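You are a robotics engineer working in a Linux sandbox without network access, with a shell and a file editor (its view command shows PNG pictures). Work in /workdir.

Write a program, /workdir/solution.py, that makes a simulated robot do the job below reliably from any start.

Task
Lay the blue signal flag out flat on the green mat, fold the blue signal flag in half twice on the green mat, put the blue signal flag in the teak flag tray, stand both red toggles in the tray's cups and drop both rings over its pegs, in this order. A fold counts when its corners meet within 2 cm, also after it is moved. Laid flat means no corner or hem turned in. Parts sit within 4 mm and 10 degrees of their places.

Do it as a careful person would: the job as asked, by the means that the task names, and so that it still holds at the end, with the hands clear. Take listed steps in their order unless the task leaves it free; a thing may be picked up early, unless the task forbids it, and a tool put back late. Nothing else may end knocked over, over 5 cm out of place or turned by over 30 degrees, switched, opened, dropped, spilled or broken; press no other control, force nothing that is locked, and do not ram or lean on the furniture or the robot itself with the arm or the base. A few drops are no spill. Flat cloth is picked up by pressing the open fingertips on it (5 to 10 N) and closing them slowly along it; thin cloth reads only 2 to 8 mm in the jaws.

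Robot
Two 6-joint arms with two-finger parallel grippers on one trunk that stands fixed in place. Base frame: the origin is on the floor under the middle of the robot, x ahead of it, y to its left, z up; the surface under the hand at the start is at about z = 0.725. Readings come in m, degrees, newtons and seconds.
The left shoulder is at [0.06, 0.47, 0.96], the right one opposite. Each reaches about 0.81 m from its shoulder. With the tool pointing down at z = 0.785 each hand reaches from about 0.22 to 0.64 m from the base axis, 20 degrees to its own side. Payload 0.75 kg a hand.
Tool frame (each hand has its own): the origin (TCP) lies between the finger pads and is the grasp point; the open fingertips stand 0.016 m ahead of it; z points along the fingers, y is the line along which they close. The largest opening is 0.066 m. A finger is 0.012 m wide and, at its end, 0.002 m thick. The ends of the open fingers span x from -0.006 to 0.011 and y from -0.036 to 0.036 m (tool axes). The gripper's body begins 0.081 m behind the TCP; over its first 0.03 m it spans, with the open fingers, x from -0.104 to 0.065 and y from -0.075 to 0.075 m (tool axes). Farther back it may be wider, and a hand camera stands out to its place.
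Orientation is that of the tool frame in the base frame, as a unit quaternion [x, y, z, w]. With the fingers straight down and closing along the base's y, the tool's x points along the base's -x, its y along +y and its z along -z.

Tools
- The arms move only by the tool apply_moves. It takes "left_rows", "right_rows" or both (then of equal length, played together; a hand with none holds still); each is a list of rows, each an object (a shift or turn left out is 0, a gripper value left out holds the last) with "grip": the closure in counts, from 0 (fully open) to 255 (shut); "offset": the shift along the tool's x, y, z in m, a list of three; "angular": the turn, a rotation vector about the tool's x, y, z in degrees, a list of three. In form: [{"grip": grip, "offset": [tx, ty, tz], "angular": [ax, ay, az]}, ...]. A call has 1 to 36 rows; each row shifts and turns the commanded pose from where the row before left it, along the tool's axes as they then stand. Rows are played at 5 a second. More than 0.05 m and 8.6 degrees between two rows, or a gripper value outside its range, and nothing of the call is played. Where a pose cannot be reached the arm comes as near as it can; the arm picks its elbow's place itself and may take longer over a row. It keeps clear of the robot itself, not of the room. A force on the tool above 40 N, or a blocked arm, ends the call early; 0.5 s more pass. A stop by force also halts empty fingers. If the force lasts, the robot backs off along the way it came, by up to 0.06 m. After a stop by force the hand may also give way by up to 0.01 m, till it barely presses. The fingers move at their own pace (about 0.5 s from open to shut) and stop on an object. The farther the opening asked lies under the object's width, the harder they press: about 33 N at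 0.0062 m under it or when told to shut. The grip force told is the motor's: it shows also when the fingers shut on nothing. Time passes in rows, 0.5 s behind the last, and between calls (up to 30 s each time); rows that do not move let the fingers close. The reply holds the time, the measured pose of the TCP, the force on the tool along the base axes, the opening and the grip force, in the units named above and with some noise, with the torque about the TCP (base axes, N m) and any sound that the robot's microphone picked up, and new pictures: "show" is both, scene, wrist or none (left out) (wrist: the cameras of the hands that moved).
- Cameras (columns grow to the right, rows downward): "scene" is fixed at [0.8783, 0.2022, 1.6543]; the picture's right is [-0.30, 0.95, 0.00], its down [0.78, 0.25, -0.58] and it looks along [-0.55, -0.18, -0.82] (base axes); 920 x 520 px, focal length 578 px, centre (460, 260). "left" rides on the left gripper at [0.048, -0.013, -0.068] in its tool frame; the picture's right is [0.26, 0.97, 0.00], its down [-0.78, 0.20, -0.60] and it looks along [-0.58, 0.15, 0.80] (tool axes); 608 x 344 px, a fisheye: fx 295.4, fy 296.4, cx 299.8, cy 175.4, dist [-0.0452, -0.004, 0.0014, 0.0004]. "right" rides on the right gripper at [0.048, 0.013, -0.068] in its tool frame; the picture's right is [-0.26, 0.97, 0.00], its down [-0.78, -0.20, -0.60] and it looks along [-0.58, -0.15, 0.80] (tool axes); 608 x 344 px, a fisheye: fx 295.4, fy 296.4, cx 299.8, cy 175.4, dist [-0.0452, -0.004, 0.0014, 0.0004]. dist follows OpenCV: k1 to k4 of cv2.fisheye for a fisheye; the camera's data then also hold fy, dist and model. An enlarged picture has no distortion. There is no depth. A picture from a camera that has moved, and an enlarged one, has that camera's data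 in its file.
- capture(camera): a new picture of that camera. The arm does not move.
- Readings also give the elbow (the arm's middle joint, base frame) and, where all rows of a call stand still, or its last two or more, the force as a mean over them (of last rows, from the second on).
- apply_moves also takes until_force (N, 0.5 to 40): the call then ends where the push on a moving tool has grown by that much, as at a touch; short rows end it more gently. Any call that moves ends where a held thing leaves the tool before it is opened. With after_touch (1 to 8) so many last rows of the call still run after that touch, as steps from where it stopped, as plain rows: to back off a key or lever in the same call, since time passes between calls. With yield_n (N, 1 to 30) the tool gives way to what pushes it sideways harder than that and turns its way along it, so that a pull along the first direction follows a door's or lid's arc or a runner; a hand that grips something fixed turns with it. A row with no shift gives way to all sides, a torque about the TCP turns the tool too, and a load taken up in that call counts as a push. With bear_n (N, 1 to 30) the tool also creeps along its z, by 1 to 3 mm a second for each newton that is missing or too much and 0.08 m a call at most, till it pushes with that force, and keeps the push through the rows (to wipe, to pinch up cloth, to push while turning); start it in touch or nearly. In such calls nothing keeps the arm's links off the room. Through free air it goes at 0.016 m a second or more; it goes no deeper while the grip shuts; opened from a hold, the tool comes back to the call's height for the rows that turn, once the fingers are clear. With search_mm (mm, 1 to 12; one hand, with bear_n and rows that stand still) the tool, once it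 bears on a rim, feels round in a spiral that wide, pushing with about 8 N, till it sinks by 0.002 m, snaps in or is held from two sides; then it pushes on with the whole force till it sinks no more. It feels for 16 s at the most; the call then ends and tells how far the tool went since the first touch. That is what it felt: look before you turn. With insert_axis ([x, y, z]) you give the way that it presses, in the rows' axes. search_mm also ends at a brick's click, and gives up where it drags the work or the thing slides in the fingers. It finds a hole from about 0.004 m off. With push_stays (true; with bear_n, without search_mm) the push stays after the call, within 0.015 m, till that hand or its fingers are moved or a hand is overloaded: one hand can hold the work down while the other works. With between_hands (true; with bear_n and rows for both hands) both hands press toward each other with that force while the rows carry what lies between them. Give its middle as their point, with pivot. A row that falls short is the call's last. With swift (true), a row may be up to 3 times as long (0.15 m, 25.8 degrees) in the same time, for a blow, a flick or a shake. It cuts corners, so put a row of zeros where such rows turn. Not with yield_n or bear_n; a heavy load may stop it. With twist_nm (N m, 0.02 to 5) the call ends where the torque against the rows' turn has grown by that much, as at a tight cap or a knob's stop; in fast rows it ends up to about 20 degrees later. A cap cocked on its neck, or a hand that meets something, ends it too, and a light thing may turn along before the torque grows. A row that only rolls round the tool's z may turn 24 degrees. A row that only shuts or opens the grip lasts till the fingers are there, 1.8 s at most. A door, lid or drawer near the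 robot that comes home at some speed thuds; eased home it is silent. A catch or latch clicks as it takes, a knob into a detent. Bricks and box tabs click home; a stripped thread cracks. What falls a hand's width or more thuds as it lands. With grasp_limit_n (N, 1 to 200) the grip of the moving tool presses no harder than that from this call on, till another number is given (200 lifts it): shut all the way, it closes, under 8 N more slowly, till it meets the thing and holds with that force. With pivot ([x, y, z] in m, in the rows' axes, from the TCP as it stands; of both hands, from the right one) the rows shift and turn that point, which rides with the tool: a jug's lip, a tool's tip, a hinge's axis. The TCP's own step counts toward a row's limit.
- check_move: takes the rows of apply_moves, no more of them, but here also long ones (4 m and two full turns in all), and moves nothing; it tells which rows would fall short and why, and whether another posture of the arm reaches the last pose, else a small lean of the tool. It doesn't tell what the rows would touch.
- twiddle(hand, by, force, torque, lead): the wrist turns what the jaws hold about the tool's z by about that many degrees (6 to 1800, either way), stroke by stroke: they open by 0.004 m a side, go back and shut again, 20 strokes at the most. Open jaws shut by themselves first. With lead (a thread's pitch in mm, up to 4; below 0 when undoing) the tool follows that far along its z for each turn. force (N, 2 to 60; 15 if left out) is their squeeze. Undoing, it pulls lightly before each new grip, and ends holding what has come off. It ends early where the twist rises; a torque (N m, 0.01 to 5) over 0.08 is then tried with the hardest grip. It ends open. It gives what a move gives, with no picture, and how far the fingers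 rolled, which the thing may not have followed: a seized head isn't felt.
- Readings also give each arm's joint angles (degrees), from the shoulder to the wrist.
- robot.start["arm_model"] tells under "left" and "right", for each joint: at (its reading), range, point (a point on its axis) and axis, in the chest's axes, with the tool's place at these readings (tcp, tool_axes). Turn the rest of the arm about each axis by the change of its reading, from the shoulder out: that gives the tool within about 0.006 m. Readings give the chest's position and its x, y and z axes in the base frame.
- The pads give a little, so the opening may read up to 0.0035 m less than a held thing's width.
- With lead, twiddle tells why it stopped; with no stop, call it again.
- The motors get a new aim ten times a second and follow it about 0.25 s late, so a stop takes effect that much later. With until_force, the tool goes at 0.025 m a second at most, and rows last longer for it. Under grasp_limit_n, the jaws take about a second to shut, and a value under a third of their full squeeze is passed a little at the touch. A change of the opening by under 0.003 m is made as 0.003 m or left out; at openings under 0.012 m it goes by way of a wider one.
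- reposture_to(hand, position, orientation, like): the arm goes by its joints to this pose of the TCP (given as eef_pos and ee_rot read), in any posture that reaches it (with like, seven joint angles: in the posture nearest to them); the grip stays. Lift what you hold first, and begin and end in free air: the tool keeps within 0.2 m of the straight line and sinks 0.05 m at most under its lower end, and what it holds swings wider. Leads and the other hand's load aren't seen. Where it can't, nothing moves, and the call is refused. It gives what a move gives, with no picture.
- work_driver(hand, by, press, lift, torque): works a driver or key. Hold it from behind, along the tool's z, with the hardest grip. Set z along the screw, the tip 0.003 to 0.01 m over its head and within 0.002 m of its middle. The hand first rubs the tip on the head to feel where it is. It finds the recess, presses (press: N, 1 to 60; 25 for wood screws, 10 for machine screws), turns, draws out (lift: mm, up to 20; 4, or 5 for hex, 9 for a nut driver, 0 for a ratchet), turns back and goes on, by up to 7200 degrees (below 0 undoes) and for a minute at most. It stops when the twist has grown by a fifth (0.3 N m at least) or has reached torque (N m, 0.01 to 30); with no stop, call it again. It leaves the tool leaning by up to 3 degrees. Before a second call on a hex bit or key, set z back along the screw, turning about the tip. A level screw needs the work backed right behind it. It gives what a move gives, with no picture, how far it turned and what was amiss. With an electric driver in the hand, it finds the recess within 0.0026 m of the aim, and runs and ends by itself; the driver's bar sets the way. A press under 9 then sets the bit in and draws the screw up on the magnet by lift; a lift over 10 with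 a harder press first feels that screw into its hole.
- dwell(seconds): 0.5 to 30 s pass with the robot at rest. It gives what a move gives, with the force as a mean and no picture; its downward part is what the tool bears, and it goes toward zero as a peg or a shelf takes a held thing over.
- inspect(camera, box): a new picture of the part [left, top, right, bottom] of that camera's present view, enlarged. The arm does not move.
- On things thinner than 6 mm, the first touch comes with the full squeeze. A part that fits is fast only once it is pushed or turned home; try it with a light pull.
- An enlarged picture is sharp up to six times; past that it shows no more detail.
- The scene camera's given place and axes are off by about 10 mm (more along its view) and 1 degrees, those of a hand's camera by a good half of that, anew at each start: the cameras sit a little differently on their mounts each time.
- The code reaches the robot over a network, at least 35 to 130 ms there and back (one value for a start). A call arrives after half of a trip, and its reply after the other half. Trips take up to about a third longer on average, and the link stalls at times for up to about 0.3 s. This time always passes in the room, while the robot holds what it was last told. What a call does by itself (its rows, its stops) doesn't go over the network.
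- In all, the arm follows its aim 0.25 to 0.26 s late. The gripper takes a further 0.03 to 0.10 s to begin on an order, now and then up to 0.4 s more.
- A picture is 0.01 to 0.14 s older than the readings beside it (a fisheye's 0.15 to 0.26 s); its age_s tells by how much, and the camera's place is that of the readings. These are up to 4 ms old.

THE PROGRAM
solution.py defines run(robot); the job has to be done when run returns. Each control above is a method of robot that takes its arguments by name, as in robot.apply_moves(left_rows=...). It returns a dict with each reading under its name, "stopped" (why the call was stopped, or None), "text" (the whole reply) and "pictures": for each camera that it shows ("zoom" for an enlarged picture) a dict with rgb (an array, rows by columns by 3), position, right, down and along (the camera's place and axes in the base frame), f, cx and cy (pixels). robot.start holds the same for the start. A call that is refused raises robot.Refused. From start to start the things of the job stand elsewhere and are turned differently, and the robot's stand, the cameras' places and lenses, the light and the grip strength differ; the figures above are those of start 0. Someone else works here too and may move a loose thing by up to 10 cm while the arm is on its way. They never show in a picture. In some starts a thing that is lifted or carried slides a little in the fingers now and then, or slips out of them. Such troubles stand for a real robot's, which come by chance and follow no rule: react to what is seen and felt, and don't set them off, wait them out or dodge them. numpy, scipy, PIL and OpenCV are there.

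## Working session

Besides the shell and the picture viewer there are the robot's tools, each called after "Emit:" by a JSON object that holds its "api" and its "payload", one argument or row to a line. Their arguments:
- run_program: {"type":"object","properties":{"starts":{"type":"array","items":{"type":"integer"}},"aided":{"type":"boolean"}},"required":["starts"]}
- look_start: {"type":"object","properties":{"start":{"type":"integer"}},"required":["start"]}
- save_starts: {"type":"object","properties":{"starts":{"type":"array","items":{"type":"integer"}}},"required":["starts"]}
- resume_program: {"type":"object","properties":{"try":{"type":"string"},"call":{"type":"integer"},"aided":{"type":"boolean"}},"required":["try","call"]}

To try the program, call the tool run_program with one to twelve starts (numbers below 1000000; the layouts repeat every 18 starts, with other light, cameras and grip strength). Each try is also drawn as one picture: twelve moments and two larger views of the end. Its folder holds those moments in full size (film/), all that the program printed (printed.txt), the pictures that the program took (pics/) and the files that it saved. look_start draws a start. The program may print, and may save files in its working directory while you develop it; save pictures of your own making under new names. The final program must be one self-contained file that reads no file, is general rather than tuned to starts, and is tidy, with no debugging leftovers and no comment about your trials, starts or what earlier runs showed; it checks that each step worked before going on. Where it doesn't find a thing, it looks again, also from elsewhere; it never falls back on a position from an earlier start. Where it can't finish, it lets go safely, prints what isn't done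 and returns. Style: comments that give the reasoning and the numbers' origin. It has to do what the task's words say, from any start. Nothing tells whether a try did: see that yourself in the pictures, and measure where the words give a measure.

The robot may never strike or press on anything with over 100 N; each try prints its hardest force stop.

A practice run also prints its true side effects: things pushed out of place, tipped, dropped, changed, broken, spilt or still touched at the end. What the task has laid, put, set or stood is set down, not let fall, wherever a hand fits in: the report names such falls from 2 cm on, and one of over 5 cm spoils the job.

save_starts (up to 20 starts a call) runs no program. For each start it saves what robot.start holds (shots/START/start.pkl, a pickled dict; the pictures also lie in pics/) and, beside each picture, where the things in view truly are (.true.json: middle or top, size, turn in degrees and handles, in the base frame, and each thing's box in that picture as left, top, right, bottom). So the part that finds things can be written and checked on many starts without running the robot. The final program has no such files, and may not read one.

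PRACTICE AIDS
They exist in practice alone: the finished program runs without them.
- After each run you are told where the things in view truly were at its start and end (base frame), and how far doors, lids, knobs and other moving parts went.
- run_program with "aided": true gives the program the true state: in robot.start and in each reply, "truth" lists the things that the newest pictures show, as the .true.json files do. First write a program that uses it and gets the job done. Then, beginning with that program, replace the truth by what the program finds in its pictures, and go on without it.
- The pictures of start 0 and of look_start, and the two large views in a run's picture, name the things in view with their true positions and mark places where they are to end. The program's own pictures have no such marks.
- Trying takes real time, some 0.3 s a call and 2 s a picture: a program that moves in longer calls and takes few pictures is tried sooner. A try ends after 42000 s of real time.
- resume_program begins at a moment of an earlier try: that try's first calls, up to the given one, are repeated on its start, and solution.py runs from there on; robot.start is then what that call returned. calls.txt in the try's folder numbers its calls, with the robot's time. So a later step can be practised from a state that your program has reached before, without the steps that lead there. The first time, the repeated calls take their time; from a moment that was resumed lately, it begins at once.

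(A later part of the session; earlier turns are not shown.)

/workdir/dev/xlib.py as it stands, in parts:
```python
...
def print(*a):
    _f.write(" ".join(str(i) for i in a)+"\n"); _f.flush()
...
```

```bash
cd /workdir/runs; for s in 218 219; do echo == $s; grep -v stroke 029_start$s/log.txt | cut -c1-230; done
```

```text
== 218
mode {'short': 0.018, 'height': 0.015, 'dip': 0.0003, 'fast': False, 'pull': 0.002, 'lead': 0.011, 'carry': 0.13, 'tilt2': 20, 'span': 0.044, 'end': 0.028, 'inset': 0.008, 'depth': 0.015, 'slack': 0.004, 'tiltr': 20, 'wipe': 0, 'h
places [0.265  0.0523] [0.255  0.0523] [0.4162 0.0573 0.0093]
   V tray t2 [448, -269] -15.2 err [1, 0] 0.8
   A wall     t7 r [ 436.8 -391.2   14.2] w5.7 F [-4.   0.2  0.4] 
   A slid     t9 r [ 435.1 -493.2   14.5] w5.7 F [-1.3  0.4 -5.3] 
   V tray t13 [445, -371] -14.8 err [2, -1] 0.2
   V outer [-1, -3] [-1, 2] [0, 3] [-1, 5]
   V exact [-26, 3] [1, 2] [1, 1] [11, 31]
S flat=False t17 C [[278,193,0],[269,-61,11],[569,-53,0],[573,142,2]] d03 299 d12 300 MAX 381 open 0.63 top 0.755 
   V outer [-1, -2] [-2, 2] [1, 3] [6, 1]
   V exact [-2, -2] [0, 0] [3, 1] [-1, 6]
S flat=True t30 C [[263,239,0],[266,-133,17],[560,-139,0],[562,235,13]] d03 299 d12 295 MAX 481 open 1.0 top 0.742 
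S ruck     t41 r[535,-129,4]w28.0 C [[263,240,0],[263,-131,17],[551,-140,0],[563,233,13]] d03 300 d12 289 MAX 477 open 0.99 top 0.742 
S ruckfree t44 r[531,-131,31]w27.5 C [[264,240,0],[261,-130,17],[548,-142,0],[564,232,12]] d03 300 d12 288 MAX 476 open 0.99 top 0.742 
S 1in      t61 l[526,213,12]w39.0 r[532,-105,17]w39.5 C [[264,240,0],[262,-130,17],[548,-140,0],[563,230,15]] d03 300 d12 287 MAX 474 open 0.99 top 0.742 
S 1shut    t63 l[527,216,6]w1.5 r[532,-120,7]w0.0 C [[266,242,0],[262,-130,17],[548,-141,0],[561,221,30]] d03 297 d12 287 MAX 476 open 0.99 top 0.755 
S ruck     t85 r[518,-129,4]w10.3 C [[268,247,0],[257,-124,16],[532,-143,0],[561,216,32]] d03 296 d12 276 MAX 471 open 0.96 top 0.757 
S ruckfree t88 r[517,-129,41]w13.0 C [[268,249,0],[259,-123,16],[537,-138,0],[562,217,30]] d03 297 d12 279 MAX 471 open 0.98 top 0.755 
S 1in      t101 r[516,-105,20]w40.0 C [[268,249,0],[259,-123,16],[537,-138,0],[562,218,19]] d03 296 d12 279 MAX 471 open 0.97 top 0.748 
S 1shut    t103 r[511,-120,2]w0.0 C [[268,249,0],[259,-123,17],[538,-138,0],[561,218,19]] d03 295 d12 280 MAX 472 open 0.97 top 0.748 
S ruck     t124 r[513,-123,4]w10.3 C [[268,233,0],[282,-141,17],[520,-135,0],[561,218,18]] d03 294 d12 239 MAX 455 open 0.89 top 0.747 
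S ruckfree t128 r[516,-120,44]w13.2 C [[269,233,0],[282,-140,16],[533,-134,0],[561,218,18]] d03 293 d12 252 MAX 454 open 0.91 top 0.747 
S 1in      t140 r[502,-103,17]w40.3 C [[269,233,0],[283,-137,19],[534,-132,0],[561,218,18]] d03 293 d12 252 MAX 451 open 0.91 top 0.747 
S 1shut    t142 r[500,-116,3]w1.8 C [[298,236,0],[284,-128,22],[535,-130,9],[561,218,19]] d03 264 d12 251 MAX 443 open 0.82 top 0.75 
   T shut l [30, -3, -19] r [29, 17, -19]
S 1arc     t146 l[439,219,117]w1.5 r[422,-116,114]w1.8 C [[349,235,0],[326,-138,10],[442,-116,134],[435,222,152]] d03 175 d12 171 MAX 402 open 0.38 top 0.877 
   T  l [28, 1, -21] r [15, 22, -11]
   V near None None
S 1arc     t148 l[404,215,83]w1.5 r[383,-119,83]w1.8 C [[351,232,0],[320,-139,13],[392,-111,107],[391,209,114]] d03 123 d12 122 MAX 373 open 0.4 top 0.839 
   T  l [25, -7, -22] r [11, 21, -12]
   V near [-3, -1] [2, -3]
S 1arc     t151 l[381,210,30]w1.5 r[349,-120,28]w1.8 C [[351,225,0],[312,-146,12],[348,-102,50],[361,200,53]] d03 59 d12 68 MAX 373 open 0.41 top 0.778 
   T  l [23, -6, -21] r [11, 22, -14]
   V near [-5, -1] [2, -4]
S 1arc     t152 l[376,204,7]w1.5 r[340,-128,7]w1.8 C [[351,221,0],[302,-153,11],[334,-109,29],[354,196,29]] d03 38 d12 57 MAX 377 open 0.4 top 0.754 
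   T  l [23, -6, -20] r [13, 23, -14]
   V near [-6, -14] [2, -4]
S 1laid    t152 l[376,204,7]w1.5 r[340,-128,7]w1.8 C [[351,221,0],[302,-153,11],[334,-109,29],[354,196,29]] d03 38 d12 57 MAX 377 open 0.4 top 0.754 
S open     t153 l[374,211,4]w7.3 r[336,-136,5]w7.5 C [[350,222,0],[302,-150,10],[298,-110,16],[357,205,28]] d03 33 d12 41 MAX 375 open 0.41 top 0.753 
S 1free    t155 l[370,217,55]w7.3 r[335,-141,56]w7.5 C [[350,222,0],[302,-150,11],[298,-110,15],[344,217,15]] d03 17 d12 40 MAX 375 open 0.41 top 0.747 
   V upper l [45, 0] true [-2, -13] corner err [-5, -18]
   V upper r [12, 20] true [-12, 35] corner err [3, 4]
S FOLD1    t159 C [[350,222,0],[302,-150,11],[298,-110,15],[344,217,16]] d03 18 d12 40 MAX 375 open 0.41 top 0.747 
how self
S ruck     t169 r[338,-137,4]w18.5 C [[353,216,0],[310,-156,1],[291,-120,0],[347,211,16]] d03 18 d12 41 MAX 374 open 0.4 top 0.749 
S ruckfree t171 r[330,-141,34]w21.0 C [[354,213,0],[298,-157,2],[283,-118,0],[347,208,16]] d03 18 d12 42 MAX 374 open 0.41 top 0.746 
S 2in      t180 r[342,-117,14]w40.0 C [[358,230,0],[301,-136,6],[281,-99,0],[352,226,14]] d03 16 d12 42 MAX 370 open 0.4 top 0.747 
S 2shut    t182 r[338,-131,3]w1.0 C [[358,228,0],[300,-135,18],[280,-102,0],[351,224,15]] d03 17 d12 43 MAX 368 open 0.4 top 0.747 
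how left
S 2in      t207 r[341,-130,14]w40.0 C [[352,197,0],[313,-159,12],[296,-131,7],[345,193,14]] d03 16 d12 33 MAX 358 open 0.36 top 0.758 
S 2shut    t209 r[339,-139,5]w2.0 C [[350,193,0],[316,-150,16],[298,-131,10],[342,189,15]] d03 17 d12 27 MAX 345 open 0.36 top 0.756 
   T2 [-23, -9, 13] [-40, 4, 8]
S 2drag    t218 r[337,-233,173]w1.8 C [[328,-16,0],[312,-237,184],[299,-222,164],[320,-18,11]] d03 14 d12 28 MAX 288 open 0.25 top 0.929 
S 2arc     t220 r[364,-132,147]w1.8 C [[326,-21,0],[339,-133,160],[329,-119,139],[318,-24,11]] d03 14 d12 27 MAX 196 open 0.2 top 0.904 
   V end None
S 2arc     t222 r[362,-55,58]w1.8 C [[326,-21,0],[337,-52,71],[328,-42,48],[318,-24,11]] d03 14 d12 27 MAX 78 open 0.19 top 0.816 
   V end None
S 2low     t224 r[362,-36,29]w1.8 C [[325,-21,0],[337,-33,43],[326,-26,22],[318,-22,12]] d03 14 d12 25 MAX 46 open 0.2 top 0.79 
S 2low     t225 r[363,-32,12]w1.8 C [[324,-22,0],[338,-29,26],[325,-25,9],[319,-20,8]] d03 10 d12 22 MAX 30 open 0.2 top 0.773 
S open     t227 r[363,-30,18]w7.7 C [[324,-22,0],[340,-27,23],[329,-21,5],[318,-22,9]] d03 11 d12 22 MAX 28 open 0.2 top 0.774 
S FOLD2    t231 C [[323,-9,0],[338,-7,14],[325,-4,1],[317,-8,4]] d03 7 d12 19 MAX 23 open 0.2 top 0.748 
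   edge [ 0.3967 -0.1698  0.725 ] [ 0.3217 -0.0207  0.725 ]
S 3shut    t246 r[399,-158,3]w2.2 C [[322,-34,0],[337,-28,17],[322,-26,0],[314,-32,3]] d03 9 d12 23 MAX 27 open 0.18 top 0.764 
S 3in      t253 r[449,-445,17]w2.2 C [[413,-304,6],[445,-301,18],[436,-296,6],[406,-299,15]] d03 12 d12 16 MAX 39 open 0.18 top 0.767 
S TRAY     t257 r[399,-340,183]w66.0 C [[413,-300,6],[447,-297,18],[436,-293,6],[407,-295,15]] d03 12 d12 17 MAX 40 open 0.18 top 0.759 
== 219
mode {'short': 0.018, 'height': 0.015, 'dip': 0.0003, 'fast': False, 'pull': 0.002, 'lead': 0.011, 'carry': 0.055, 'tilt2': 20, 'span': 0.056, 'end': 0.01, 'inset': 0.008, 'depth': 0.015, 'slack': 0.014, 'tiltr': 20, 'wipe': 0.022
places [ 0.265  -0.0202] [ 0.265  -0.0202] [ 0.4061 -0.0452  0.0077]
   V tray t2 [358, -431] -11.2 err [-2, 0] -0.2
   A wall     t7 r [ 352.2 -555.9   15.8] w5.6 F [ 2.4 -0.2  8.5] 
   A slid     t8 r [ 392.1 -560.6   15.3] w5.9 F [-5.3  0.7 -0.8] 
   V tray t12 [396, -438] -10.5 err [-4, 0] 0.5
   V outer [0, -3] [-1, 0] [0, 3] [-2, 5]
   V exact [-24, 5] [1, -1] [1, 1] [11, 31]
S flat=False t16 C [[268,91,0],[259,-163,11],[559,-155,0],[563,40,2]] d03 299 d12 300 MAX 381 open 0.63 top 0.755 
   V outer [-1, -1] [0, 2] [4, 6] [6, -1]
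   V exact [-2, -1] [2, 1] [4, 2] [-2, 5]
S flat=True t28 C [[263,166,0],[266,-208,11],[566,-209,0],[562,165,12]] d03 299 d12 300 MAX 482 open 1.0 top 0.737 
S ruck     t39 r[535,-201,4]w9.6 C [[265,150,0],[288,-225,14],[540,-210,0],[564,159,12]] d03 299 d12 253 MAX 473 open 0.98 top 0.746 
S ruckfree t42 r[529,-205,30]w9.0 C [[266,150,0],[283,-224,12],[557,-212,2],[565,156,11]] d03 299 d12 274 MAX 473 open 0.99 top 0.74 
S 1in      t57 l[521,139,13]w39.1 r[526,-180,13]w38.7 C [[266,150,0],[285,-224,12],[549,-197,0],[565,156,12]] d03 299 d12 266 MAX 472 open 0.97 top 0.748 
S 1shut    t59 l[530,151,4]w1.5 r[531,-187,4]w1.5 C [[270,149,0],[289,-220,19],[566,-196,16],[565,152,20]] d03 296 d12 278 MAX 463 open 0.98 top 0.75 
   T shut l [33, -2, -20] r [30, 11, -22]
S 1arc     t63 l[411,128,119]w1.5 r[431,-202,119]w1.5 C [[289,131,0],[306,-240,10],[443,-201,151],[419,130,152]] d03 200 d12 200 MAX 412 open 0.51 top 0.884 
   T  l [26, -11, -19] r [27, 15, -17]
   V near None None
S 1arc     t65 l[345,106,83]w1.5 r[367,-221,83]w1.5 C [[298,124,0],[292,-246,11],[364,-203,110],[342,100,109]] d03 120 d12 130 MAX 370 open 0.48 top 0.838 
   T  l [17, -13, -17] r [26, 17, -10]
   V near [-1, -1] [2, -5]
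S 1arc     t68 l[324,107,28]w1.5 r[325,-231,27]w1.5 C [[295,119,0],[283,-254,11],[293,-221,50],[315,94,48]] d03 58 d12 52 MAX 373 open 0.48 top 0.779 
   T  l [15, -14, -16] r [34, 2, -22]
   V near None [1, -6]
S 1arc     t69 l[322,99,8]w1.5 r[315,-241,7]w1.5 C [[296,111,0],[275,-262,11],[280,-239,25],[313,87,26]] d03 39 d12 27 MAX 374 open 0.48 top 0.755 
   T  l [13, -14, -15] r [33, -5, -20]
   V near None None
S 1laid    t70 l[320,100,7]w1.5 r[316,-241,7]w1.5 C [[294,112,0],[275,-262,10],[280,-238,16],[310,86,26]] d03 40 d12 25 MAX 375 open 0.48 top 0.751 
S open     t71 l[316,107,5]w8.7 r[315,-243,9]w8.7 C [[292,109,0],[275,-262,10],[276,-232,10],[298,92,21]] d03 28 d12 30 MAX 372 open 0.5 top 0.746 
S 1free    t73 l[310,128,56]w8.7 r[305,-263,59]w8.7 C [[292,109,0],[275,-262,10],[276,-232,9],[298,90,22]] d03 30 d12 30 MAX 372 open 0.5 top 0.747 
   V upper l [13, 11] true [18, 13] corner err [-12, -4]
   V upper r [27, 17] true [-4, 28] corner err [2, 2]
S FOLD1    t77 C [[292,109,0],[275,-262,10],[276,-232,9],[298,91,22]] d03 29 d12 30 MAX 372 open 0.5 top 0.747 
how self
S ruck     t88 r[310,-244,4]w20.1 C [[299,107,0],[293,-265,0],[282,-245,9],[303,88,22]] d03 29 d12 25 MAX 372 open 0.49 top 0.747 
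S ruckfree t91 r[304,-246,37]w20.1 C [[299,108,0],[272,-265,1],[264,-241,8],[303,89,22]] d03 29 d12 26 MAX 374 open 0.49 top 0.747 
S 2in      t99 r[316,-251,12]w40.0 C [[299,108,0],[271,-265,1],[264,-240,8],[303,89,22]] d03 29 d12 27 MAX 374 open 0.49 top 0.747 stopped in row 4 (right hand): the force on the to
S 2shut    t101 r[316,-242,3]w1.5 C [[300,109,0],[277,-261,12],[262,-236,8],[304,89,22]] d03 30 d12 29 MAX 371 open 0.48 top 0.759 
   T2 [-39, -19, 9] [-54, 6, 5]
S 2drag    t106 r[311,-238,174]w1.5 C [[289,12,0],[291,-263,177],[263,-248,159],[292,-6,22]] d03 29 d12 37 MAX 327 open 0.34 top 0.926 
S 2arc     t108 r[327,-113,134]w1.5 C [[289,12,0],[307,-136,147],[274,-116,123],[292,-6,22]] d03 29 d12 45 MAX 209 open 0.26 top 0.875 
   V end None
S 2arc     t110 r[325,-27,59]w1.5 C [[289,12,0],[308,-48,74],[271,-16,44],[292,-4,22]] d03 27 d12 57 MAX 97 open 0.24 top 0.799 
   V end None
S 2low     t112 r[328,-12,30]w1.5 C [[289,12,0],[312,-35,44],[282,-20,31],[287,-4,20]] d03 26 d12 36 MAX 68 open 0.25 top 0.769 
S 2low     t113 r[323,-8,11]w1.5 C [[288,12,0],[308,-31,24],[280,-10,26],[281,-3,11]] d03 20 d12 35 MAX 53 open 0.25 top 0.751 
S open     t115 r[324,-8,16]w7.4 C [[287,12,0],[303,-25,36],[274,-9,25],[283,-4,14]] d03 22 d12 35 MAX 54 open 0.26 top 0.761 
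S FOLD2    t119 C [[286,32,0],[304,4,33],[275,15,24],[280,17,12]] d03 20 d12 32 MAX 47 open 0.26 top 0.758 
   edge [ 0.3596 -0.1507  0.725 ] [0.2846 0.0043 0.725 ]
S 3shut    t134 r[362,-140,3]w2.5 C [[300,11,0],[316,-16,33],[288,-3,25],[293,-2,12]] d03 19 d12 32 MAX 46 open 0.23 top 0.76 
S 3in      t141 r[404,-511,16]w2.2 C [[378,-350,6],[387,-380,39],[363,-361,31],[367,-362,18]] d03 20 d12 32 MAX 45 open 0.23 top 0.772 
S TRAY     t145 r[349,-410,182]w66.0 C [[378,-350,6],[387,-381,39],[363,-361,31],[367,-362,18]] d03 20 d12 32 MAX 46 open 0.23 top 0.773 
```

```bash
cd /workdir/runs; for s in 221 230 224; do echo == $s; grep -v "stroke\|^mode" 029_start$s/log.txt | cut -c1-200 | grep -v "V tray\|A wall\|A slid"; done
```

```text
== 221
places [ 0.265  -0.0202] [ 0.265  -0.0202] [ 0.4192 -0.0452 -0.0018]
   V outer [0, 0] [-3, 3] [-2, 1] [-2, 4]
   V exact [-23, 6] [-1, 3] [0, 0] [11, 29]
S flat=False t18 C [[281,91,0],[272,-163,11],[572,-155,0],[576,40,2]] d03 299 d12 300 MAX 381 open 0.63 top 0.755 
   V outer [1, 1] [-2, 3] [-2, 1] [7, -1]
   V exact [1, 0] [-1, 3] [1, 0] [-3, 5]
S flat=True t32 C [[262,159,0],[268,-213,11],[568,-208,0],[561,156,12]] d03 299 d12 300 MAX 478 open 1.0 top 0.738 
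S ruck     t44 r[539,-202,3]w27.1 C [[261,151,0],[282,-224,12],[553,-209,0],[560,158,12]] d03 299 d12 272 MAX 472 open 0.99 top 0.74 
S ruckfree t47 r[536,-203,31]w26.2 C [[261,150,0],[281,-222,11],[575,-207,0],[560,158,12]] d03 299 d12 295 MAX 475 open 1.0 top 0.737 
S 1in      t62 l[522,133,11]w39.1 r[530,-197,12]w41.2 C [[261,150,0],[281,-222,11],[575,-207,0],[560,155,17]] d03 300 d12 295 MAX 475 open 1.0 top 0.742 
S 1shut    t64 l[526,144,6]w1.7 r[523,-186,3]w1.7 C [[263,154,0],[285,-216,13],[566,-196,18],[559,148,28]] d03 297 d12 282 MAX 463 open 0.98 top 0.753 
   T shut l [30, 1, -27] r [36, 13, -27]
S 1arc     t68 l[404,128,116]w1.7 r[424,-193,118]w1.7 C [[257,131,0],[302,-235,10],[447,-203,150],[408,131,152]] d03 214 d12 204 MAX 412 open 0.57 top 0.877 
   T  l [28, -7, -21] r [20, 25, -26]
   V near [2, 3] None
S 1arc     t70 l[313,108,85]w1.7 r[363,-212,85]w1.7 C [[259,129,0],[289,-238,12],[327,-222,111],[298,100,116]] d03 126 d12 107 MAX 374 open 0.49 top 0.841 
   T  l [28, -6, -21] r [27, -20, -31]
   V near None [-1, 1]
S 1arc     t73 l[286,109,28]w1.7 r[321,-222,27]w1.7 C [[261,131,0],[286,-241,11],[278,-235,47],[261,98,51]] d03 61 d12 37 MAX 373 open 0.53 top 0.776 
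   T  l [28, -6, -21] r [35, -15, -31]
   V near None None
S 1arc     t74 l[288,105,8]w1.7 r[318,-222,6]w1.7 C [[262,131,0],[284,-242,10],[275,-238,22],[260,97,30]] d03 45 d12 16 MAX 374 open 0.53 top 0.755 
   T  l [29, -5, -21] r [35, -17, -29]
   V near None None
S 1laid    t75 l[288,107,8]w1.7 r[318,-222,6]w1.7 C [[263,131,0],[283,-242,10],[275,-238,22],[260,98,30]] d03 45 d12 15 MAX 374 open 0.53 top 0.755 
S open     t76 l[287,113,6]w7.3 r[318,-225,10]w7.3 C [[263,132,0],[284,-242,11],[270,-240,11],[260,109,32]] d03 40 d12 14 MAX 375 open 0.53 top 0.757 
S 1free    t78 l[281,123,55]w7.3 r[316,-239,54]w7.3 C [[263,132,0],[284,-245,2],[268,-241,0],[251,114,18]] d03 28 d12 17 MAX 378 open 0.54 top 0.743 
   V upper l [9, 10] true [-7, 8] corner err [-7, -10]
   V upper r [18, 4] true [2, 1] corner err [-18, 3]
S FOLD1    t82 C [[263,132,0],[284,-245,2],[268,-241,0],[251,114,18]] d03 28 d12 17 MAX 378 open 0.54 top 0.743 
how left
TROUBLE a place is out of reach
== 230
places [ 0.28   -0.0576] [ 0.255  -0.0376] [ 0.464  -0.0926  0.009 ]
   V outer [-3, -8] [-1, -1] [0, 2] [-1, 4]
   V exact [-19, 3] [1, -1] [1, 0] [10, 31]
S flat=False t17 C [[326,43,0],[317,-211,11],[617,-203,0],[621,-8,2]] d03 299 d12 300 MAX 381 open 0.63 top 0.755 
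   V outer [-1, -5] [0, 0] [0, 2] [4, 1]
   V exact None [1, -1] [2, 0] [-8, 6]
S flat=False t32 C [[283,135,0],[285,-241,11],[585,-239,0],[582,126,12]] d03 299 d12 300 MAX 481 open 1.0 top 0.738 
   V outer [-1, -3] [-1, 1] [0, 1] [4, 1]
   V exact None [1, -1] [2, 0] [-2, 7]
S flat=False t44 C [[280,133,0],[279,-241,11],[579,-245,0],[579,128,14]] d03 299 d12 300 MAX 482 open 1.0 top 0.739 
   V outer [-3, -2] [-1, -1] [0, 1] [2, 2]
   V exact [-5, 0] [0, -2] [2, 0] [-3, 7]
S flat=True t55 C [[281,132,0],[283,-240,11],[582,-243,0],[579,132,12]] d03 298 d12 299 MAX 481 open 1.0 top 0.737 
S ruck     t65 r[557,-227,2]w19.2 C [[281,123,0],[297,-253,13],[571,-242,0],[579,129,13]] d03 298 d12 275 MAX 475 open 1.0 top 0.74 
S ruckfree t67 r[551,-227,26]w18.7 C [[281,123,0],[295,-252,10],[585,-241,2],[580,128,13]] d03 299 d12 290 MAX 475 open 1.0 top 0.738 
S 1in      t85 l[538,106,13]w39.0 r[544,-214,11]w39.7 C [[281,123,0],[298,-252,11],[588,-234,3],[579,126,17]] d03 298 d12 291 MAX 471 open 0.99 top 0.742 
S 1shut    t87 l[541,117,3]w1.6 r[547,-224,4]w1.6 C [[300,127,0],[302,-242,17],[587,-237,9],[577,122,23]] d03 278 d12 285 MAX 464 open 0.93 top 0.748 
   T shut l [32, -2, -26] r [33, 18, -19]
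S 1arc     t91 l[441,109,116]w1.6 r[441,-224,117]w1.6 C [[327,128,0],[317,-244,11],[459,-227,154],[449,113,153]] d03 196 d12 202 MAX 409 open 0.5 top 0.879 
   T  l [28, -10, -23] r [28, 20, -21]
   V near None None
S 1arc     t93 l[382,107,82]w1.6 r[374,-225,83]w1.6 C [[329,126,0],[311,-245,11],[378,-224,117],[377,100,114]] d03 126 d12 127 MAX 372 open 0.47 top 0.842 
   T  l [21, -14, -21] r [14, 19, -24]
   V near [-3, 0] None
S 1arc     t96 l[356,108,31]w1.6 r[341,-232,28]w1.6 C [[324,123,0],[297,-248,11],[306,-223,55],[339,98,58]] d03 65 d12 51 MAX 372 open 0.47 top 0.783 
   T  l [21, -9, -24] r [37, 2, -27]
   V near None [1, -5]
S 1arc     t97 l[349,108,7]w1.6 r[324,-236,8]w1.6 C [[321,124,0],[281,-250,10],[291,-221,31],[334,98,32]] d03 43 d12 37 MAX 376 open 0.48 top 0.757 
   T  l [18, -11, -22] r [36, 9, -21]
   V near None None
S 1laid    t97 l[349,108,7]w1.6 r[324,-236,8]w1.6 C [[321,124,0],[281,-250,10],[291,-221,31],[334,98,32]] d03 43 d12 37 MAX 376 open 0.48 top 0.757 
S open     t98 l[347,114,5]w7.3 r[321,-240,6]w7.4 C [[320,119,0],[280,-253,10],[276,-225,18],[328,106,24]] d03 28 d12 29 MAX 374 open 0.48 top 0.749 
S 1free    t100 l[340,133,57]w7.3 r[314,-262,59]w7.4 C [[315,99,0],[274,-272,11],[267,-244,13],[320,90,21]] d03 23 d12 29 MAX 373 open 0.49 top 0.746 
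   V upper l [13, 6] true [15, -1] corner err [-10, -8]
   V upper r [46, 8] true [-14, 27] corner err [3, 1]
S FOLD1    t105 C [[315,99,0],[274,-272,11],[267,-244,13],[320,90,21]] d03 23 d12 29 MAX 373 open 0.49 top 0.746 
how left
TROUBLE a place is out of reach
== 224
places [ 0.27   -0.0199] [ 0.27   -0.0199] [ 0.4198 -0.0449  0.0022]
   V outer [0, -1] [-3, 3] [-2, 2] [-1, 4]
   V exact [-23, 5] [0, 3] [0, 1] [11, 31]
S flat=False t16 C [[282,91,0],[273,-163,11],[573,-155,0],[577,40,2]] d03 299 d12 300 MAX 381 open 0.63 top 0.755 
   V outer [1, 1] [-3, 3] [-1, 3] [8, -1]
   V exact [0, 0] [-1, 2] [1, 1] [0, 6]
S flat=False t33 C [[268,164,0],[271,-198,10],[571,-202,0],[566,165,16]] d03 298 d12 300 MAX 475 open 0.99 top 0.741 
   V outer [0, 1] [-3, 3] [-1, 3] [7, -1]
   V exact [0, 0] [-1, 2] [1, 1] [0, 6]
S flat=True t48 C [[270,164,0],[275,-207,11],[574,-206,0],[568,164,15]] d03 298 d12 299 MAX 479 open 1.0 top 0.74 
S ruck     t59 r[547,-192,5]w27.0 C [[270,159,0],[284,-215,11],[565,-206,0],[567,164,16]] d03 297 d12 281 MAX 473 open 1.0 top 0.741 
S ruckfree t62 r[541,-193,32]w27.5 C [[270,159,0],[282,-213,11],[578,-204,2],[567,163,16]] d03 297 d12 296 MAX 476 open 1.0 top 0.741 
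S 1in      t78 l[532,141,13]w39.0 r[539,-186,14]w39.8 C [[270,159,0],[284,-212,12],[576,-201,0],[567,157,24]] d03 298 d12 292 MAX 472 open 1.0 top 0.749 
S 1shut    t80 l[537,154,4]w1.5 r[534,-186,4]w1.5 C [[278,164,0],[287,-206,14],[578,-198,8],[566,159,27]] d03 289 d12 291 MAX 470 open 0.97 top 0.752 
   T shut l [25, 1, -27] r [36, 20, -19]
S 1arc     t85 l[420,146,116]w1.5 r[425,-192,119]w1.5 C [[288,154,0],[303,-215,11],[439,-193,159],[415,157,150]] d03 197 d12 202 MAX 413 open 0.5 top 0.884 
   T  l [23, 3, -27] r [33, 16, -22]
   V near None None
S 1arc     t87 l[342,138,85]w1.5 r[360,-201,82]w1.5 C [[288,152,0],[298,-215,11],[330,-206,106],[324,143,115]] d03 121 d12 101 MAX 376 open 0.46 top 0.84 
   T  l [21, 3, -28] r [26, -15, -24]
   V near [-1, 2] [0, -1]
S 1arc     t89 l[313,139,27]w1.5 r[327,-203,29]w1.5 C [[278,154,0],[286,-218,10],[294,-203,53],[292,141,54]] d03 57 d12 46 MAX 372 open 0.47 top 0.779 
   T  l [19, 3, -29] r [31, -6, -26]
   V near None [0, -3]
S 1arc     t90 l[304,136,7]w1.5 r[313,-204,6]w1.5 C [[271,155,0],[274,-219,9],[281,-203,29],[282,139,33]] d03 38 d12 27 MAX 374 open 0.47 top 0.758 
   T  l [20, 3, -28] r [31, -2, -25]
   V near [-1, -1] [0, -3]
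S 1laid    t91 l[302,137,6]w1.5 r[313,-205,6]w1.5 C [[269,156,0],[274,-220,9],[282,-203,28],[280,141,32]] d03 37 d12 27 MAX 376 open 0.47 top 0.757 
S open     t92 l[302,143,7]w7.3 r[307,-210,7]w7.3 C [[270,144,0],[271,-227,9],[271,-214,18],[266,139,7]] d03 9 d12 16 MAX 371 open 0.48 top 0.747 
S 1free    t94 l[299,149,54]w7.3 r[308,-216,57]w7.3 C [[270,144,0],[271,-227,9],[271,-216,13],[266,139,7]] d03 9 d12 12 MAX 371 open 0.48 top 0.744 
   V upper l [4, 1] true [-1, -2] corner err [-4, -7]
   V upper r [1, 16] true [-1, 6] corner err [1, 5]
S FOLD1    t98 C [[270,144,0],[271,-227,9],[271,-216,13],[266,139,7]] d03 9 d12 12 MAX 371 open 0.48 top 0.744 
how self
S ruck     t114 r[307,-211,4]w18.5 C [[274,144,0],[290,-229,0],[286,-217,0],[270,138,8]] d03 11 d12 13 MAX 373 open 0.47 top 0.746 
S ruckfree t116 r[301,-214,34]w21.0 C [[275,142,0],[279,-232,1],[275,-218,1],[271,137,8]] d03 10 d12 15 MAX 374 open 0.47 top 0.747 
S 2in      t123 r[313,-217,12]w38.2 C [[275,142,0],[279,-232,1],[275,-218,1],[271,137,8]] d03 10 d12 15 MAX 374 open 0.47 top 0.747 stopped in row 4 (right hand): the force on the to
S 2shut    t125 r[310,-207,3]w1.8 C [[276,143,0],[268,-225,1],[268,-215,3],[271,138,7]] d03 10 d12 10 MAX 368 open 0.47 top 0.744 
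   T2 [-42, -18, -2] [-42, -8, 0]
S 2drag    t130 r[310,-230,177]w1.8 C [[280,58,0],[220,-301,10],[266,-242,168],[275,53,8]] d03 11 d12 175 MAX 364 open 0.39 top 0.904 
S 2arc     t133 r[308,-64,139]w1.8 C [[280,57,0],[228,-143,0],[262,-62,136],[275,53,8]] d03 10 d12 162 MAX 207 open 0.32 top 0.868 
   V end None
S 2arc     t135 r[313,24,57]w1.8 C [[280,58,0],[231,-126,0],[267,30,54],[275,55,7]] d03 9 d12 169 MAX 190 open 0.28 top 0.788 
   V end None
S 2low     t137 r[314,42,30]w1.8 C [[280,58,0],[233,-117,0],[269,51,27],[276,56,8]] d03 9 d12 174 MAX 181 open 0.27 top 0.776 
S 2low     t138 r[314,45,12]w1.8 C [[280,58,0],[235,-113,0],[271,57,9],[277,58,5]] d03 6 d12 174 MAX 177 open 0.26 top 0.776 
S open     t140 r[314,45,14]w7.7 C [[280,58,0],[235,-113,0],[273,58,4],[277,58,5]] d03 6 d12 175 MAX 177 open 0.27 top 0.776 
S FOLD2    t144 C [[279,58,0],[235,-113,0],[273,57,2],[277,58,2]] d03 3 d12 174 MAX 177 open 0.26 top 0.776 
   edge [ 0.3533 -0.14    0.725 ] [0.2783 0.0581 0.725 ]
S 3shut    t160 r[353,-128,3]w2.0 C [[286,33,0],[233,-147,8],[279,32,1],[283,33,1]] d03 3 d12 185 MAX 188 open 0.24 top 0.775 
S 3in      t168 r[450,-501,17]w2.0 C [[444,-335,6],[359,-386,6],[451,-333,14],[445,-332,10]] d03 5 d12 106 MAX 106 open 0.23 top 0.771 
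S TRAY     t172 r[392,-405,184]w65.8 C [[444,-335,6],[359,-386,6],[450,-332,11],[444,-331,10]] d03 6 d12 106 MAX 106 open 0.23 top 0.772 
```

```bash
cd /workdir/runs; for s in 220 228 232; do echo == $s; grep -v "stroke\|^mode" 029_start$s/log.txt | cut -c1-200 | grep -v "V tray\|A wall\|A slid"; done
```

```text
== 220
places [ 0.265  -0.0208] [ 0.265  -0.0208] [ 0.4236 -0.0458  0.0012]
   V outer [0, -1] [-2, 3] [-1, 2] [-1, 3]
   V exact [-23, 5] [0, 2] [-1, 0] [12, 29]
S flat=False t18 C [[286,90,0],[277,-164,11],[577,-156,0],[581,39,2]] d03 299 d12 300 MAX 381 open 0.63 top 0.755 
   V outer [0, 0] [-2, 3] [-2, 3] [6, -2]
   V exact [0, -2] [-1, 3] [0, 1] [7, 4]
S flat=False t31 C [[272,173,0],[274,-199,11],[552,-197,0],[547,174,13]] d03 275 d12 278 MAX 464 open 0.93 top 0.741 
   V outer [-1, 0] [-1, 3] [-1, 2] [6, -1]
   V exact [-1, -2] [0, 2] [1, 0] [2, 4]
S flat=False t44 C [[268,166,0],[271,-208,10],[548,-204,0],[541,169,13]] d03 273 d12 277 MAX 464 open 0.93 top 0.741 
   V outer [0, 1] [-2, 2] [-1, 2] [6, -2]
   V exact [-1, -2] [0, 2] [1, 1] [4, 4]
S flat=False t55 C [[270,166,0],[268,-206,10],[545,-208,0],[541,166,14]] d03 271 d12 277 MAX 464 open 0.93 top 0.741 
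   V outer [0, 0] [-2, 3] [-2, 2] [6, -2]
   V exact [-1, -2] [0, 2] [1, 1] [3, 3]
S flat=False t70 C [[271,165,0],[267,-209,10],[545,-210,0],[542,163,13]] d03 271 d12 278 MAX 464 open 0.93 top 0.74 
TROUBLE the flag does not lie flat
== 228
places [0.265  0.0731] [0.255  0.0531] [0.4131 0.1081 0.0109]
   V outer [-3, -7] [-1, 2] [-1, 3] [-3, 5]
   V exact [-28, 3] [1, 2] [1, 2] [10, 32]
S flat=False t17 C [[275,244,0],[266,-10,11],[566,-2,0],[570,193,2]] d03 299 d12 300 MAX 381 open 0.63 top 0.755 
   V outer [-1, -1] [2, 0] [3, 3] [5, 1]
   V exact None [2, 0] [5, 2] [-6, 7]
S flat=False t31 C [[285,246,0],[299,-107,10],[560,-128,0],[568,241,12]] d03 283 d12 262 MAX 464 open 0.89 top 0.744 
   V outer [0, -2] [1, 2] [2, 4] [5, 0]
   V exact [0, -2] [2, 1] [3, 2] [-2, 6]
S flat=False t43 C [[268,262,0],[267,-85,11],[531,-117,0],[551,254,14]] d03 283 d12 266 MAX 461 open 0.89 top 0.739 
   V outer [-1, -2] [0, 2] [4, 4] [4, 0]
   V exact [-2, -2] [1, 1] [5, -1] [-4, 8]
S flat=False t54 C [[281,260,0],[287,-102,12],[526,-123,5],[545,237,13]] d03 265 d12 240 MAX 455 open 0.82 top 0.745 
   V outer [-2, -3] [0, 1] [3, 3] [3, -1]
   V exact [-3, -2] [1, 0] [4, -2] [3, 6]
S flat=False t66 C [[278,268,0],[267,-99,11],[505,-125,4],[531,234,13]] d03 256 d12 240 MAX 454 open 0.81 top 0.745 
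TROUBLE the flag does not lie flat
== 232
places [0.265 0.074] [0.255 0.054] [0.4194 0.109  0.0125]
   V outer [-3, -3] [1, 2] [1, 3] [-4, 6]
   V exact [-27, 3] [3, 1] [3, 2] [7, 32]
S flat=False t39 C [[281,245,0],[272,-9,11],[572,-1,0],[576,194,2]] d03 299 d12 300 MAX 381 open 0.63 top 0.755 
   V outer [-3, -3] [1, 2] [2, 3] [3, 1]
   V exact [-4, -3] [2, 8] [5, 3] [-2, 6]
S flat=False t54 C [[272,263,0],[266,-110,14],[562,-121,0],[569,254,12]] d03 297 d12 297 MAX 481 open 1.0 top 0.743 
   V outer [-2, -3] [2, 2] [3, 3] [6, 0]
   V exact [-3, -4] [3, 10] [4, 1] [0, 6]
S flat=False t66 C [[269,263,0],[267,-108,13],[563,-116,0],[566,258,12]] d03 297 d12 296 MAX 480 open 1.0 top 0.743 
   V outer [-3, -2] [2, 2] [4, 4] [3, 1]
   V exact [-5, -3] [3, 8] [5, 2] [-2, 6]
S flat=False t80 C [[272,265,0],[265,-106,13],[561,-118,0],[568,257,12]] d03 296 d12 297 MAX 480 open 1.0 top 0.743 
   V outer [-3, -3] [1, 2] [3, 2] [4, 1]
   V exact [-4, -3] [2, 11] [5, 1] [-1, 6]
S flat=False t92 C [[269,262,0],[265,-110,14],[560,-119,0],[565,256,12]] d03 296 d12 295 MAX 479 open 1.0 top 0.743 
TROUBLE the flag does not lie flat
```

```bash
cd /workdir; ls runs/029_start224 runs/029_start224/film | head -80; cat dev/mont.py
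```

```text
runs/029_start224:
calls.txt
film
film.png
log.txt
pics
printed.txt
s01_trayr.jpg
s02_trayr.jpg
s03_sidesl.jpg
s04_sidesr.jpg
s05_sidesl.jpg
s06_sidesr.jpg
s07_sidesl.jpg
s08_sidesr.jpg
s09_ruckr.jpg
s10_ruckfreer.jpg
s11_1beforel.jpg
s12_1beforer.jpg
s13_1inl.jpg
s14_1inr.jpg
s15_1shutl.jpg
s16_1shutr.jpg
s17_1arcl.jpg
s18_1arcr.jpg
s19_1arcl.jpg
s20_1arcr.jpg
s21_1arcl.jpg
s22_1arcr.jpg
s23_1arcl.jpg
s24_1arcr.jpg
s25_layersl.jpg
s26_layerszl.jpg
s27_layersr.jpg
s28_layerszr.jpg
s29_ruckr.jpg
s30_ruckfreer.jpg
s31_2beforer.jpg
s32_2inr.jpg
s33_2shutr.jpg
s34_2arcr.jpg
s35_2arcr.jpg
s36_2lowr.jpg
s37_2lowr.jpg
s38_2laidr.jpg
s39_2seer.jpg
s40_2seezr.jpg
s41_bundler.jpg
s42_3shutr.jpg
s43_stowedr.jpg
solution.py
views.pkl

runs/029_start224/film:
00_0s.png
01_6s.png
02_18s.png
03_28s.png
04_46s.png
05_70s.png
06_87s.png
07_99s.png
08_120s.png
09_130s.png
10_152s.png
11_172s.png
import sys, cv2, numpy as np
def mont(ims, cols=2, w=None, out='/workdir/dev/m.png', labels=None):
    ims=[cv2.imread(i) if isinstance(i,str) else i for i in ims]
    w=w or max(i.shape[1] for i in ims)
    ims=[cv2.resize(i,(w,int(i.shape[0]*w/i.shape[1])),interpolation=cv2.INTER_AREA if w<i.shape[1] else cv2.INTER_CUBIC) for i in ims]
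    if labels:
        for i,l in zip(ims,labels): cv2.putText(i,str(l),(4,16),0,0.5,(0,0,0),3); cv2.putText(i,str(l),(4,16),0,0.5,(0,255,255),1)
    rows=[]
    for k in range(0,len(ims),cols):
        r=ims[k:k+cols]; h=max(i.shape[0] for i in r)
        r=[np.pad(i,((0,h-i.shape[0]),(0,0),(0,0))) for i in r]
        r+= [np.zeros_like(r[0])]*(cols-len(r))
        rows.append(np.hstack(r))
    cv2.imwrite(out,np.vstack(rows))
if __name__=='__main__':
    import os
    mont(sys.argv[3:],int(sys.argv[1]),int(sys.argv[2]),labels=[os.path.basename(a)[:-4] for a in sys.argv[3:]])
```

```bash
cd /workdir; R=runs/029_start224; python3 dev/mont.py 3 600 $R/s07* $R/s08* $R/s09* $R/s10* $R/s11* $R/s12* $R/s13* $R/s14* $R/s15* $R/s16* $R/s23* $R/s24* $R/s25* $R/s27* $R/s29*
```

```text
(no output)
```

View /workdir/dev/m.png

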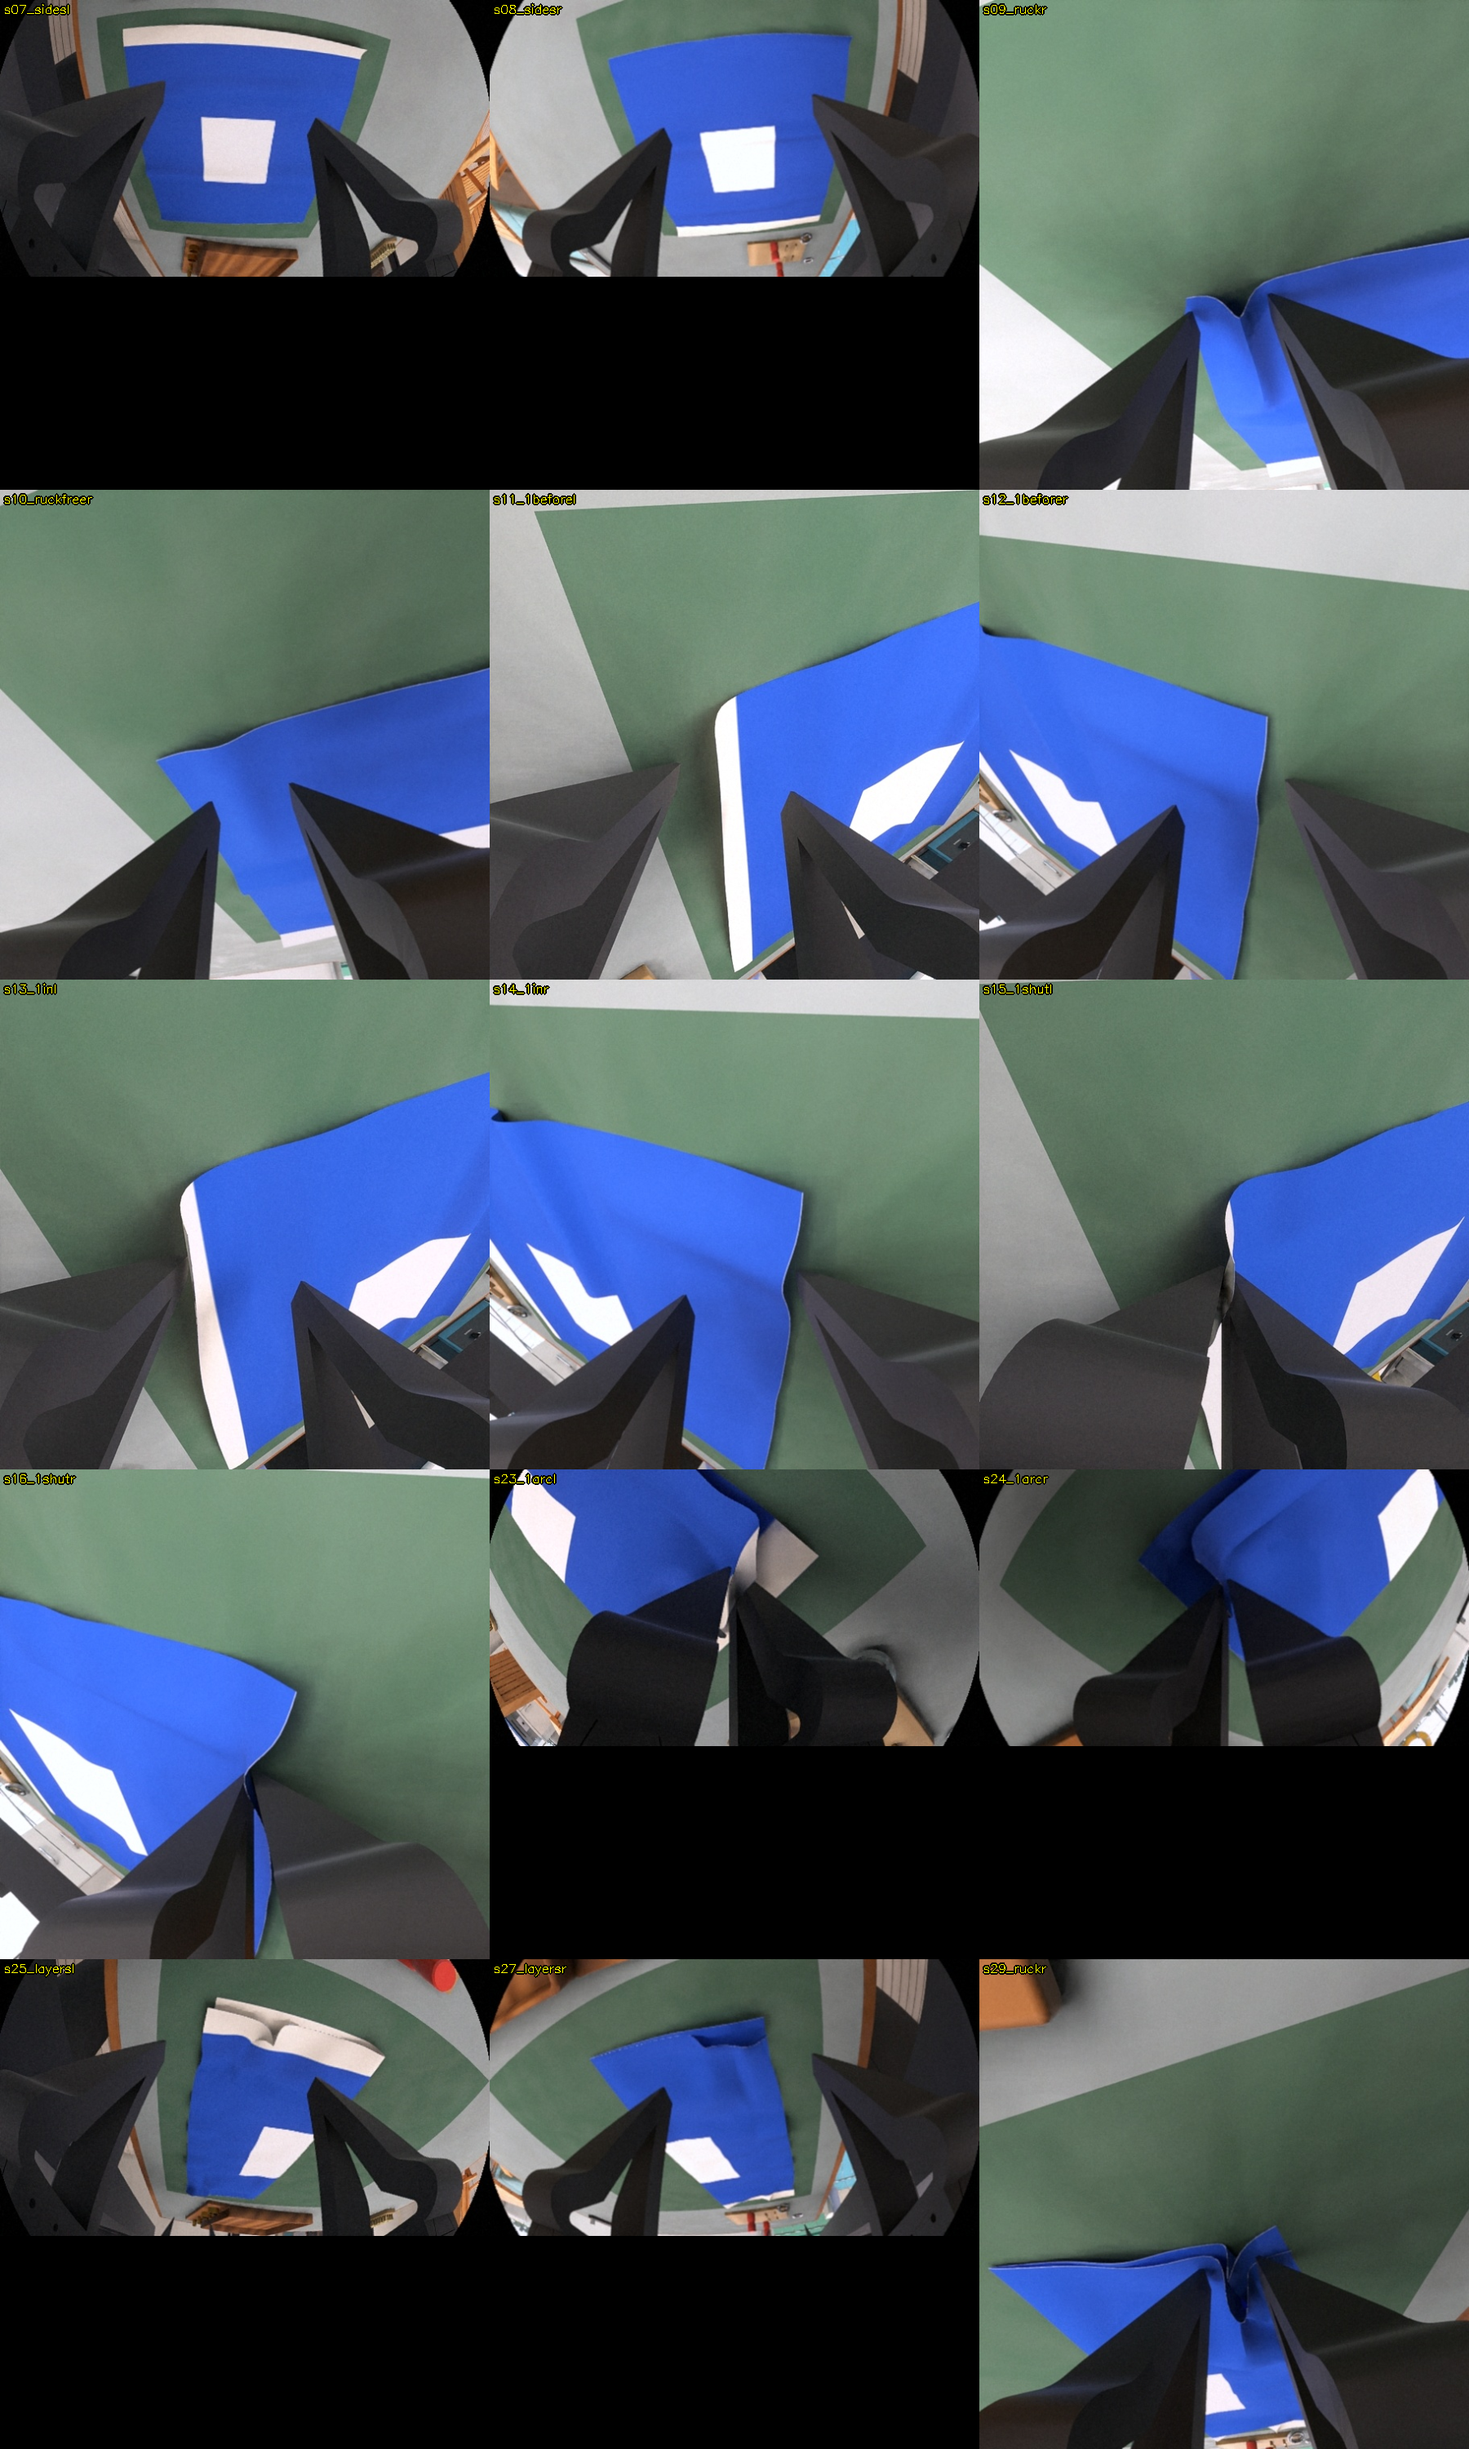

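```bash
cd /workdir; python3 dev/mont.py 3 500 runs/029_start220/s*sides*.jpg runs/029_start228/s*sides*.jpg; python3 - <<'E'
import cv2
im=cv2.imread('/workdir/dev/m.png'); print(im.shape)
E
ls runs/029_start220 runs/029_start228 | grep sides | tr '\n' ' '; grep -il "hang\|middle lift\|midlift" dev/x*.py; for f in dev/x*.py; do echo -n "$f: "; grep -o "^def [a-z_0-9]*" $f | cut -c5- | tr '\n' ' '; echo; done
```

```text
(1974, 1500, 3)
s03_sidesl.jpg s04_sidesr.jpg s05_sidesl.jpg s06_sidesr.jpg s07_sidesl.jpg s08_sidesr.jpg s09_sidesl.jpg s10_sidesr.jpg s11_sidesl.jpg s12_sidesr.jpg s03_sidesl.jpg s04_sidesr.jpg s05_sidesl.jpg s06_sidesr.jpg s07_sidesl.jpg s08_sidesr.jpg s09_sidesl.jpg s10_sidesr.jpg s11_sidesl.jpg s12_sidesr.jpg dev/x10.py
dev/x11.py
dev/x14.py
dev/x7.py
dev/x8.py
dev/xcommon.py
dev/x1.py: run 
dev/x10.py: lay grab run2 
dev/x11.py: run2 
dev/x12.py: shutting rel2 run2 
dev/x13.py: scoop wipe run2 
dev/x14.py: own pairs nip fold_c run2 
dev/x15.py: zoom tr true3 set_down scoop tilted let_go pat run2 
dev/x16.py: run2 
dev/x17.py: run2 
dev/x18.py: run2 
dev/x2.py: run 
dev/x3.py: corners press slide run 
dev/x4.py: corners gaps press shut drag lay run 
dev/x5.py: pack zoom run 
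dev/x6.py: corners gaps pack shot wrist viewpoint park check release run run2 
dev/x7.py: rel profile lay unlay run2 
dev/x8.py: fling lay run2 
dev/x9.py: roll_of rolled rock st flatten let_up run2 
dev/xc2.py: zoom tr true3 tilted path set_down squeeze scoop let_go micro 
dev/xc3.py: begin spun low_tip slide_strip ruck fold2 
dev/xcommon.py: corners gaps pack shot wrist viewpoint park check release run rel rolled rock vfit let_up flatten rel rel1 close_up swift fold1 rel2 
dev/xlib.py: print ori pose nrows rows_to thing 
```

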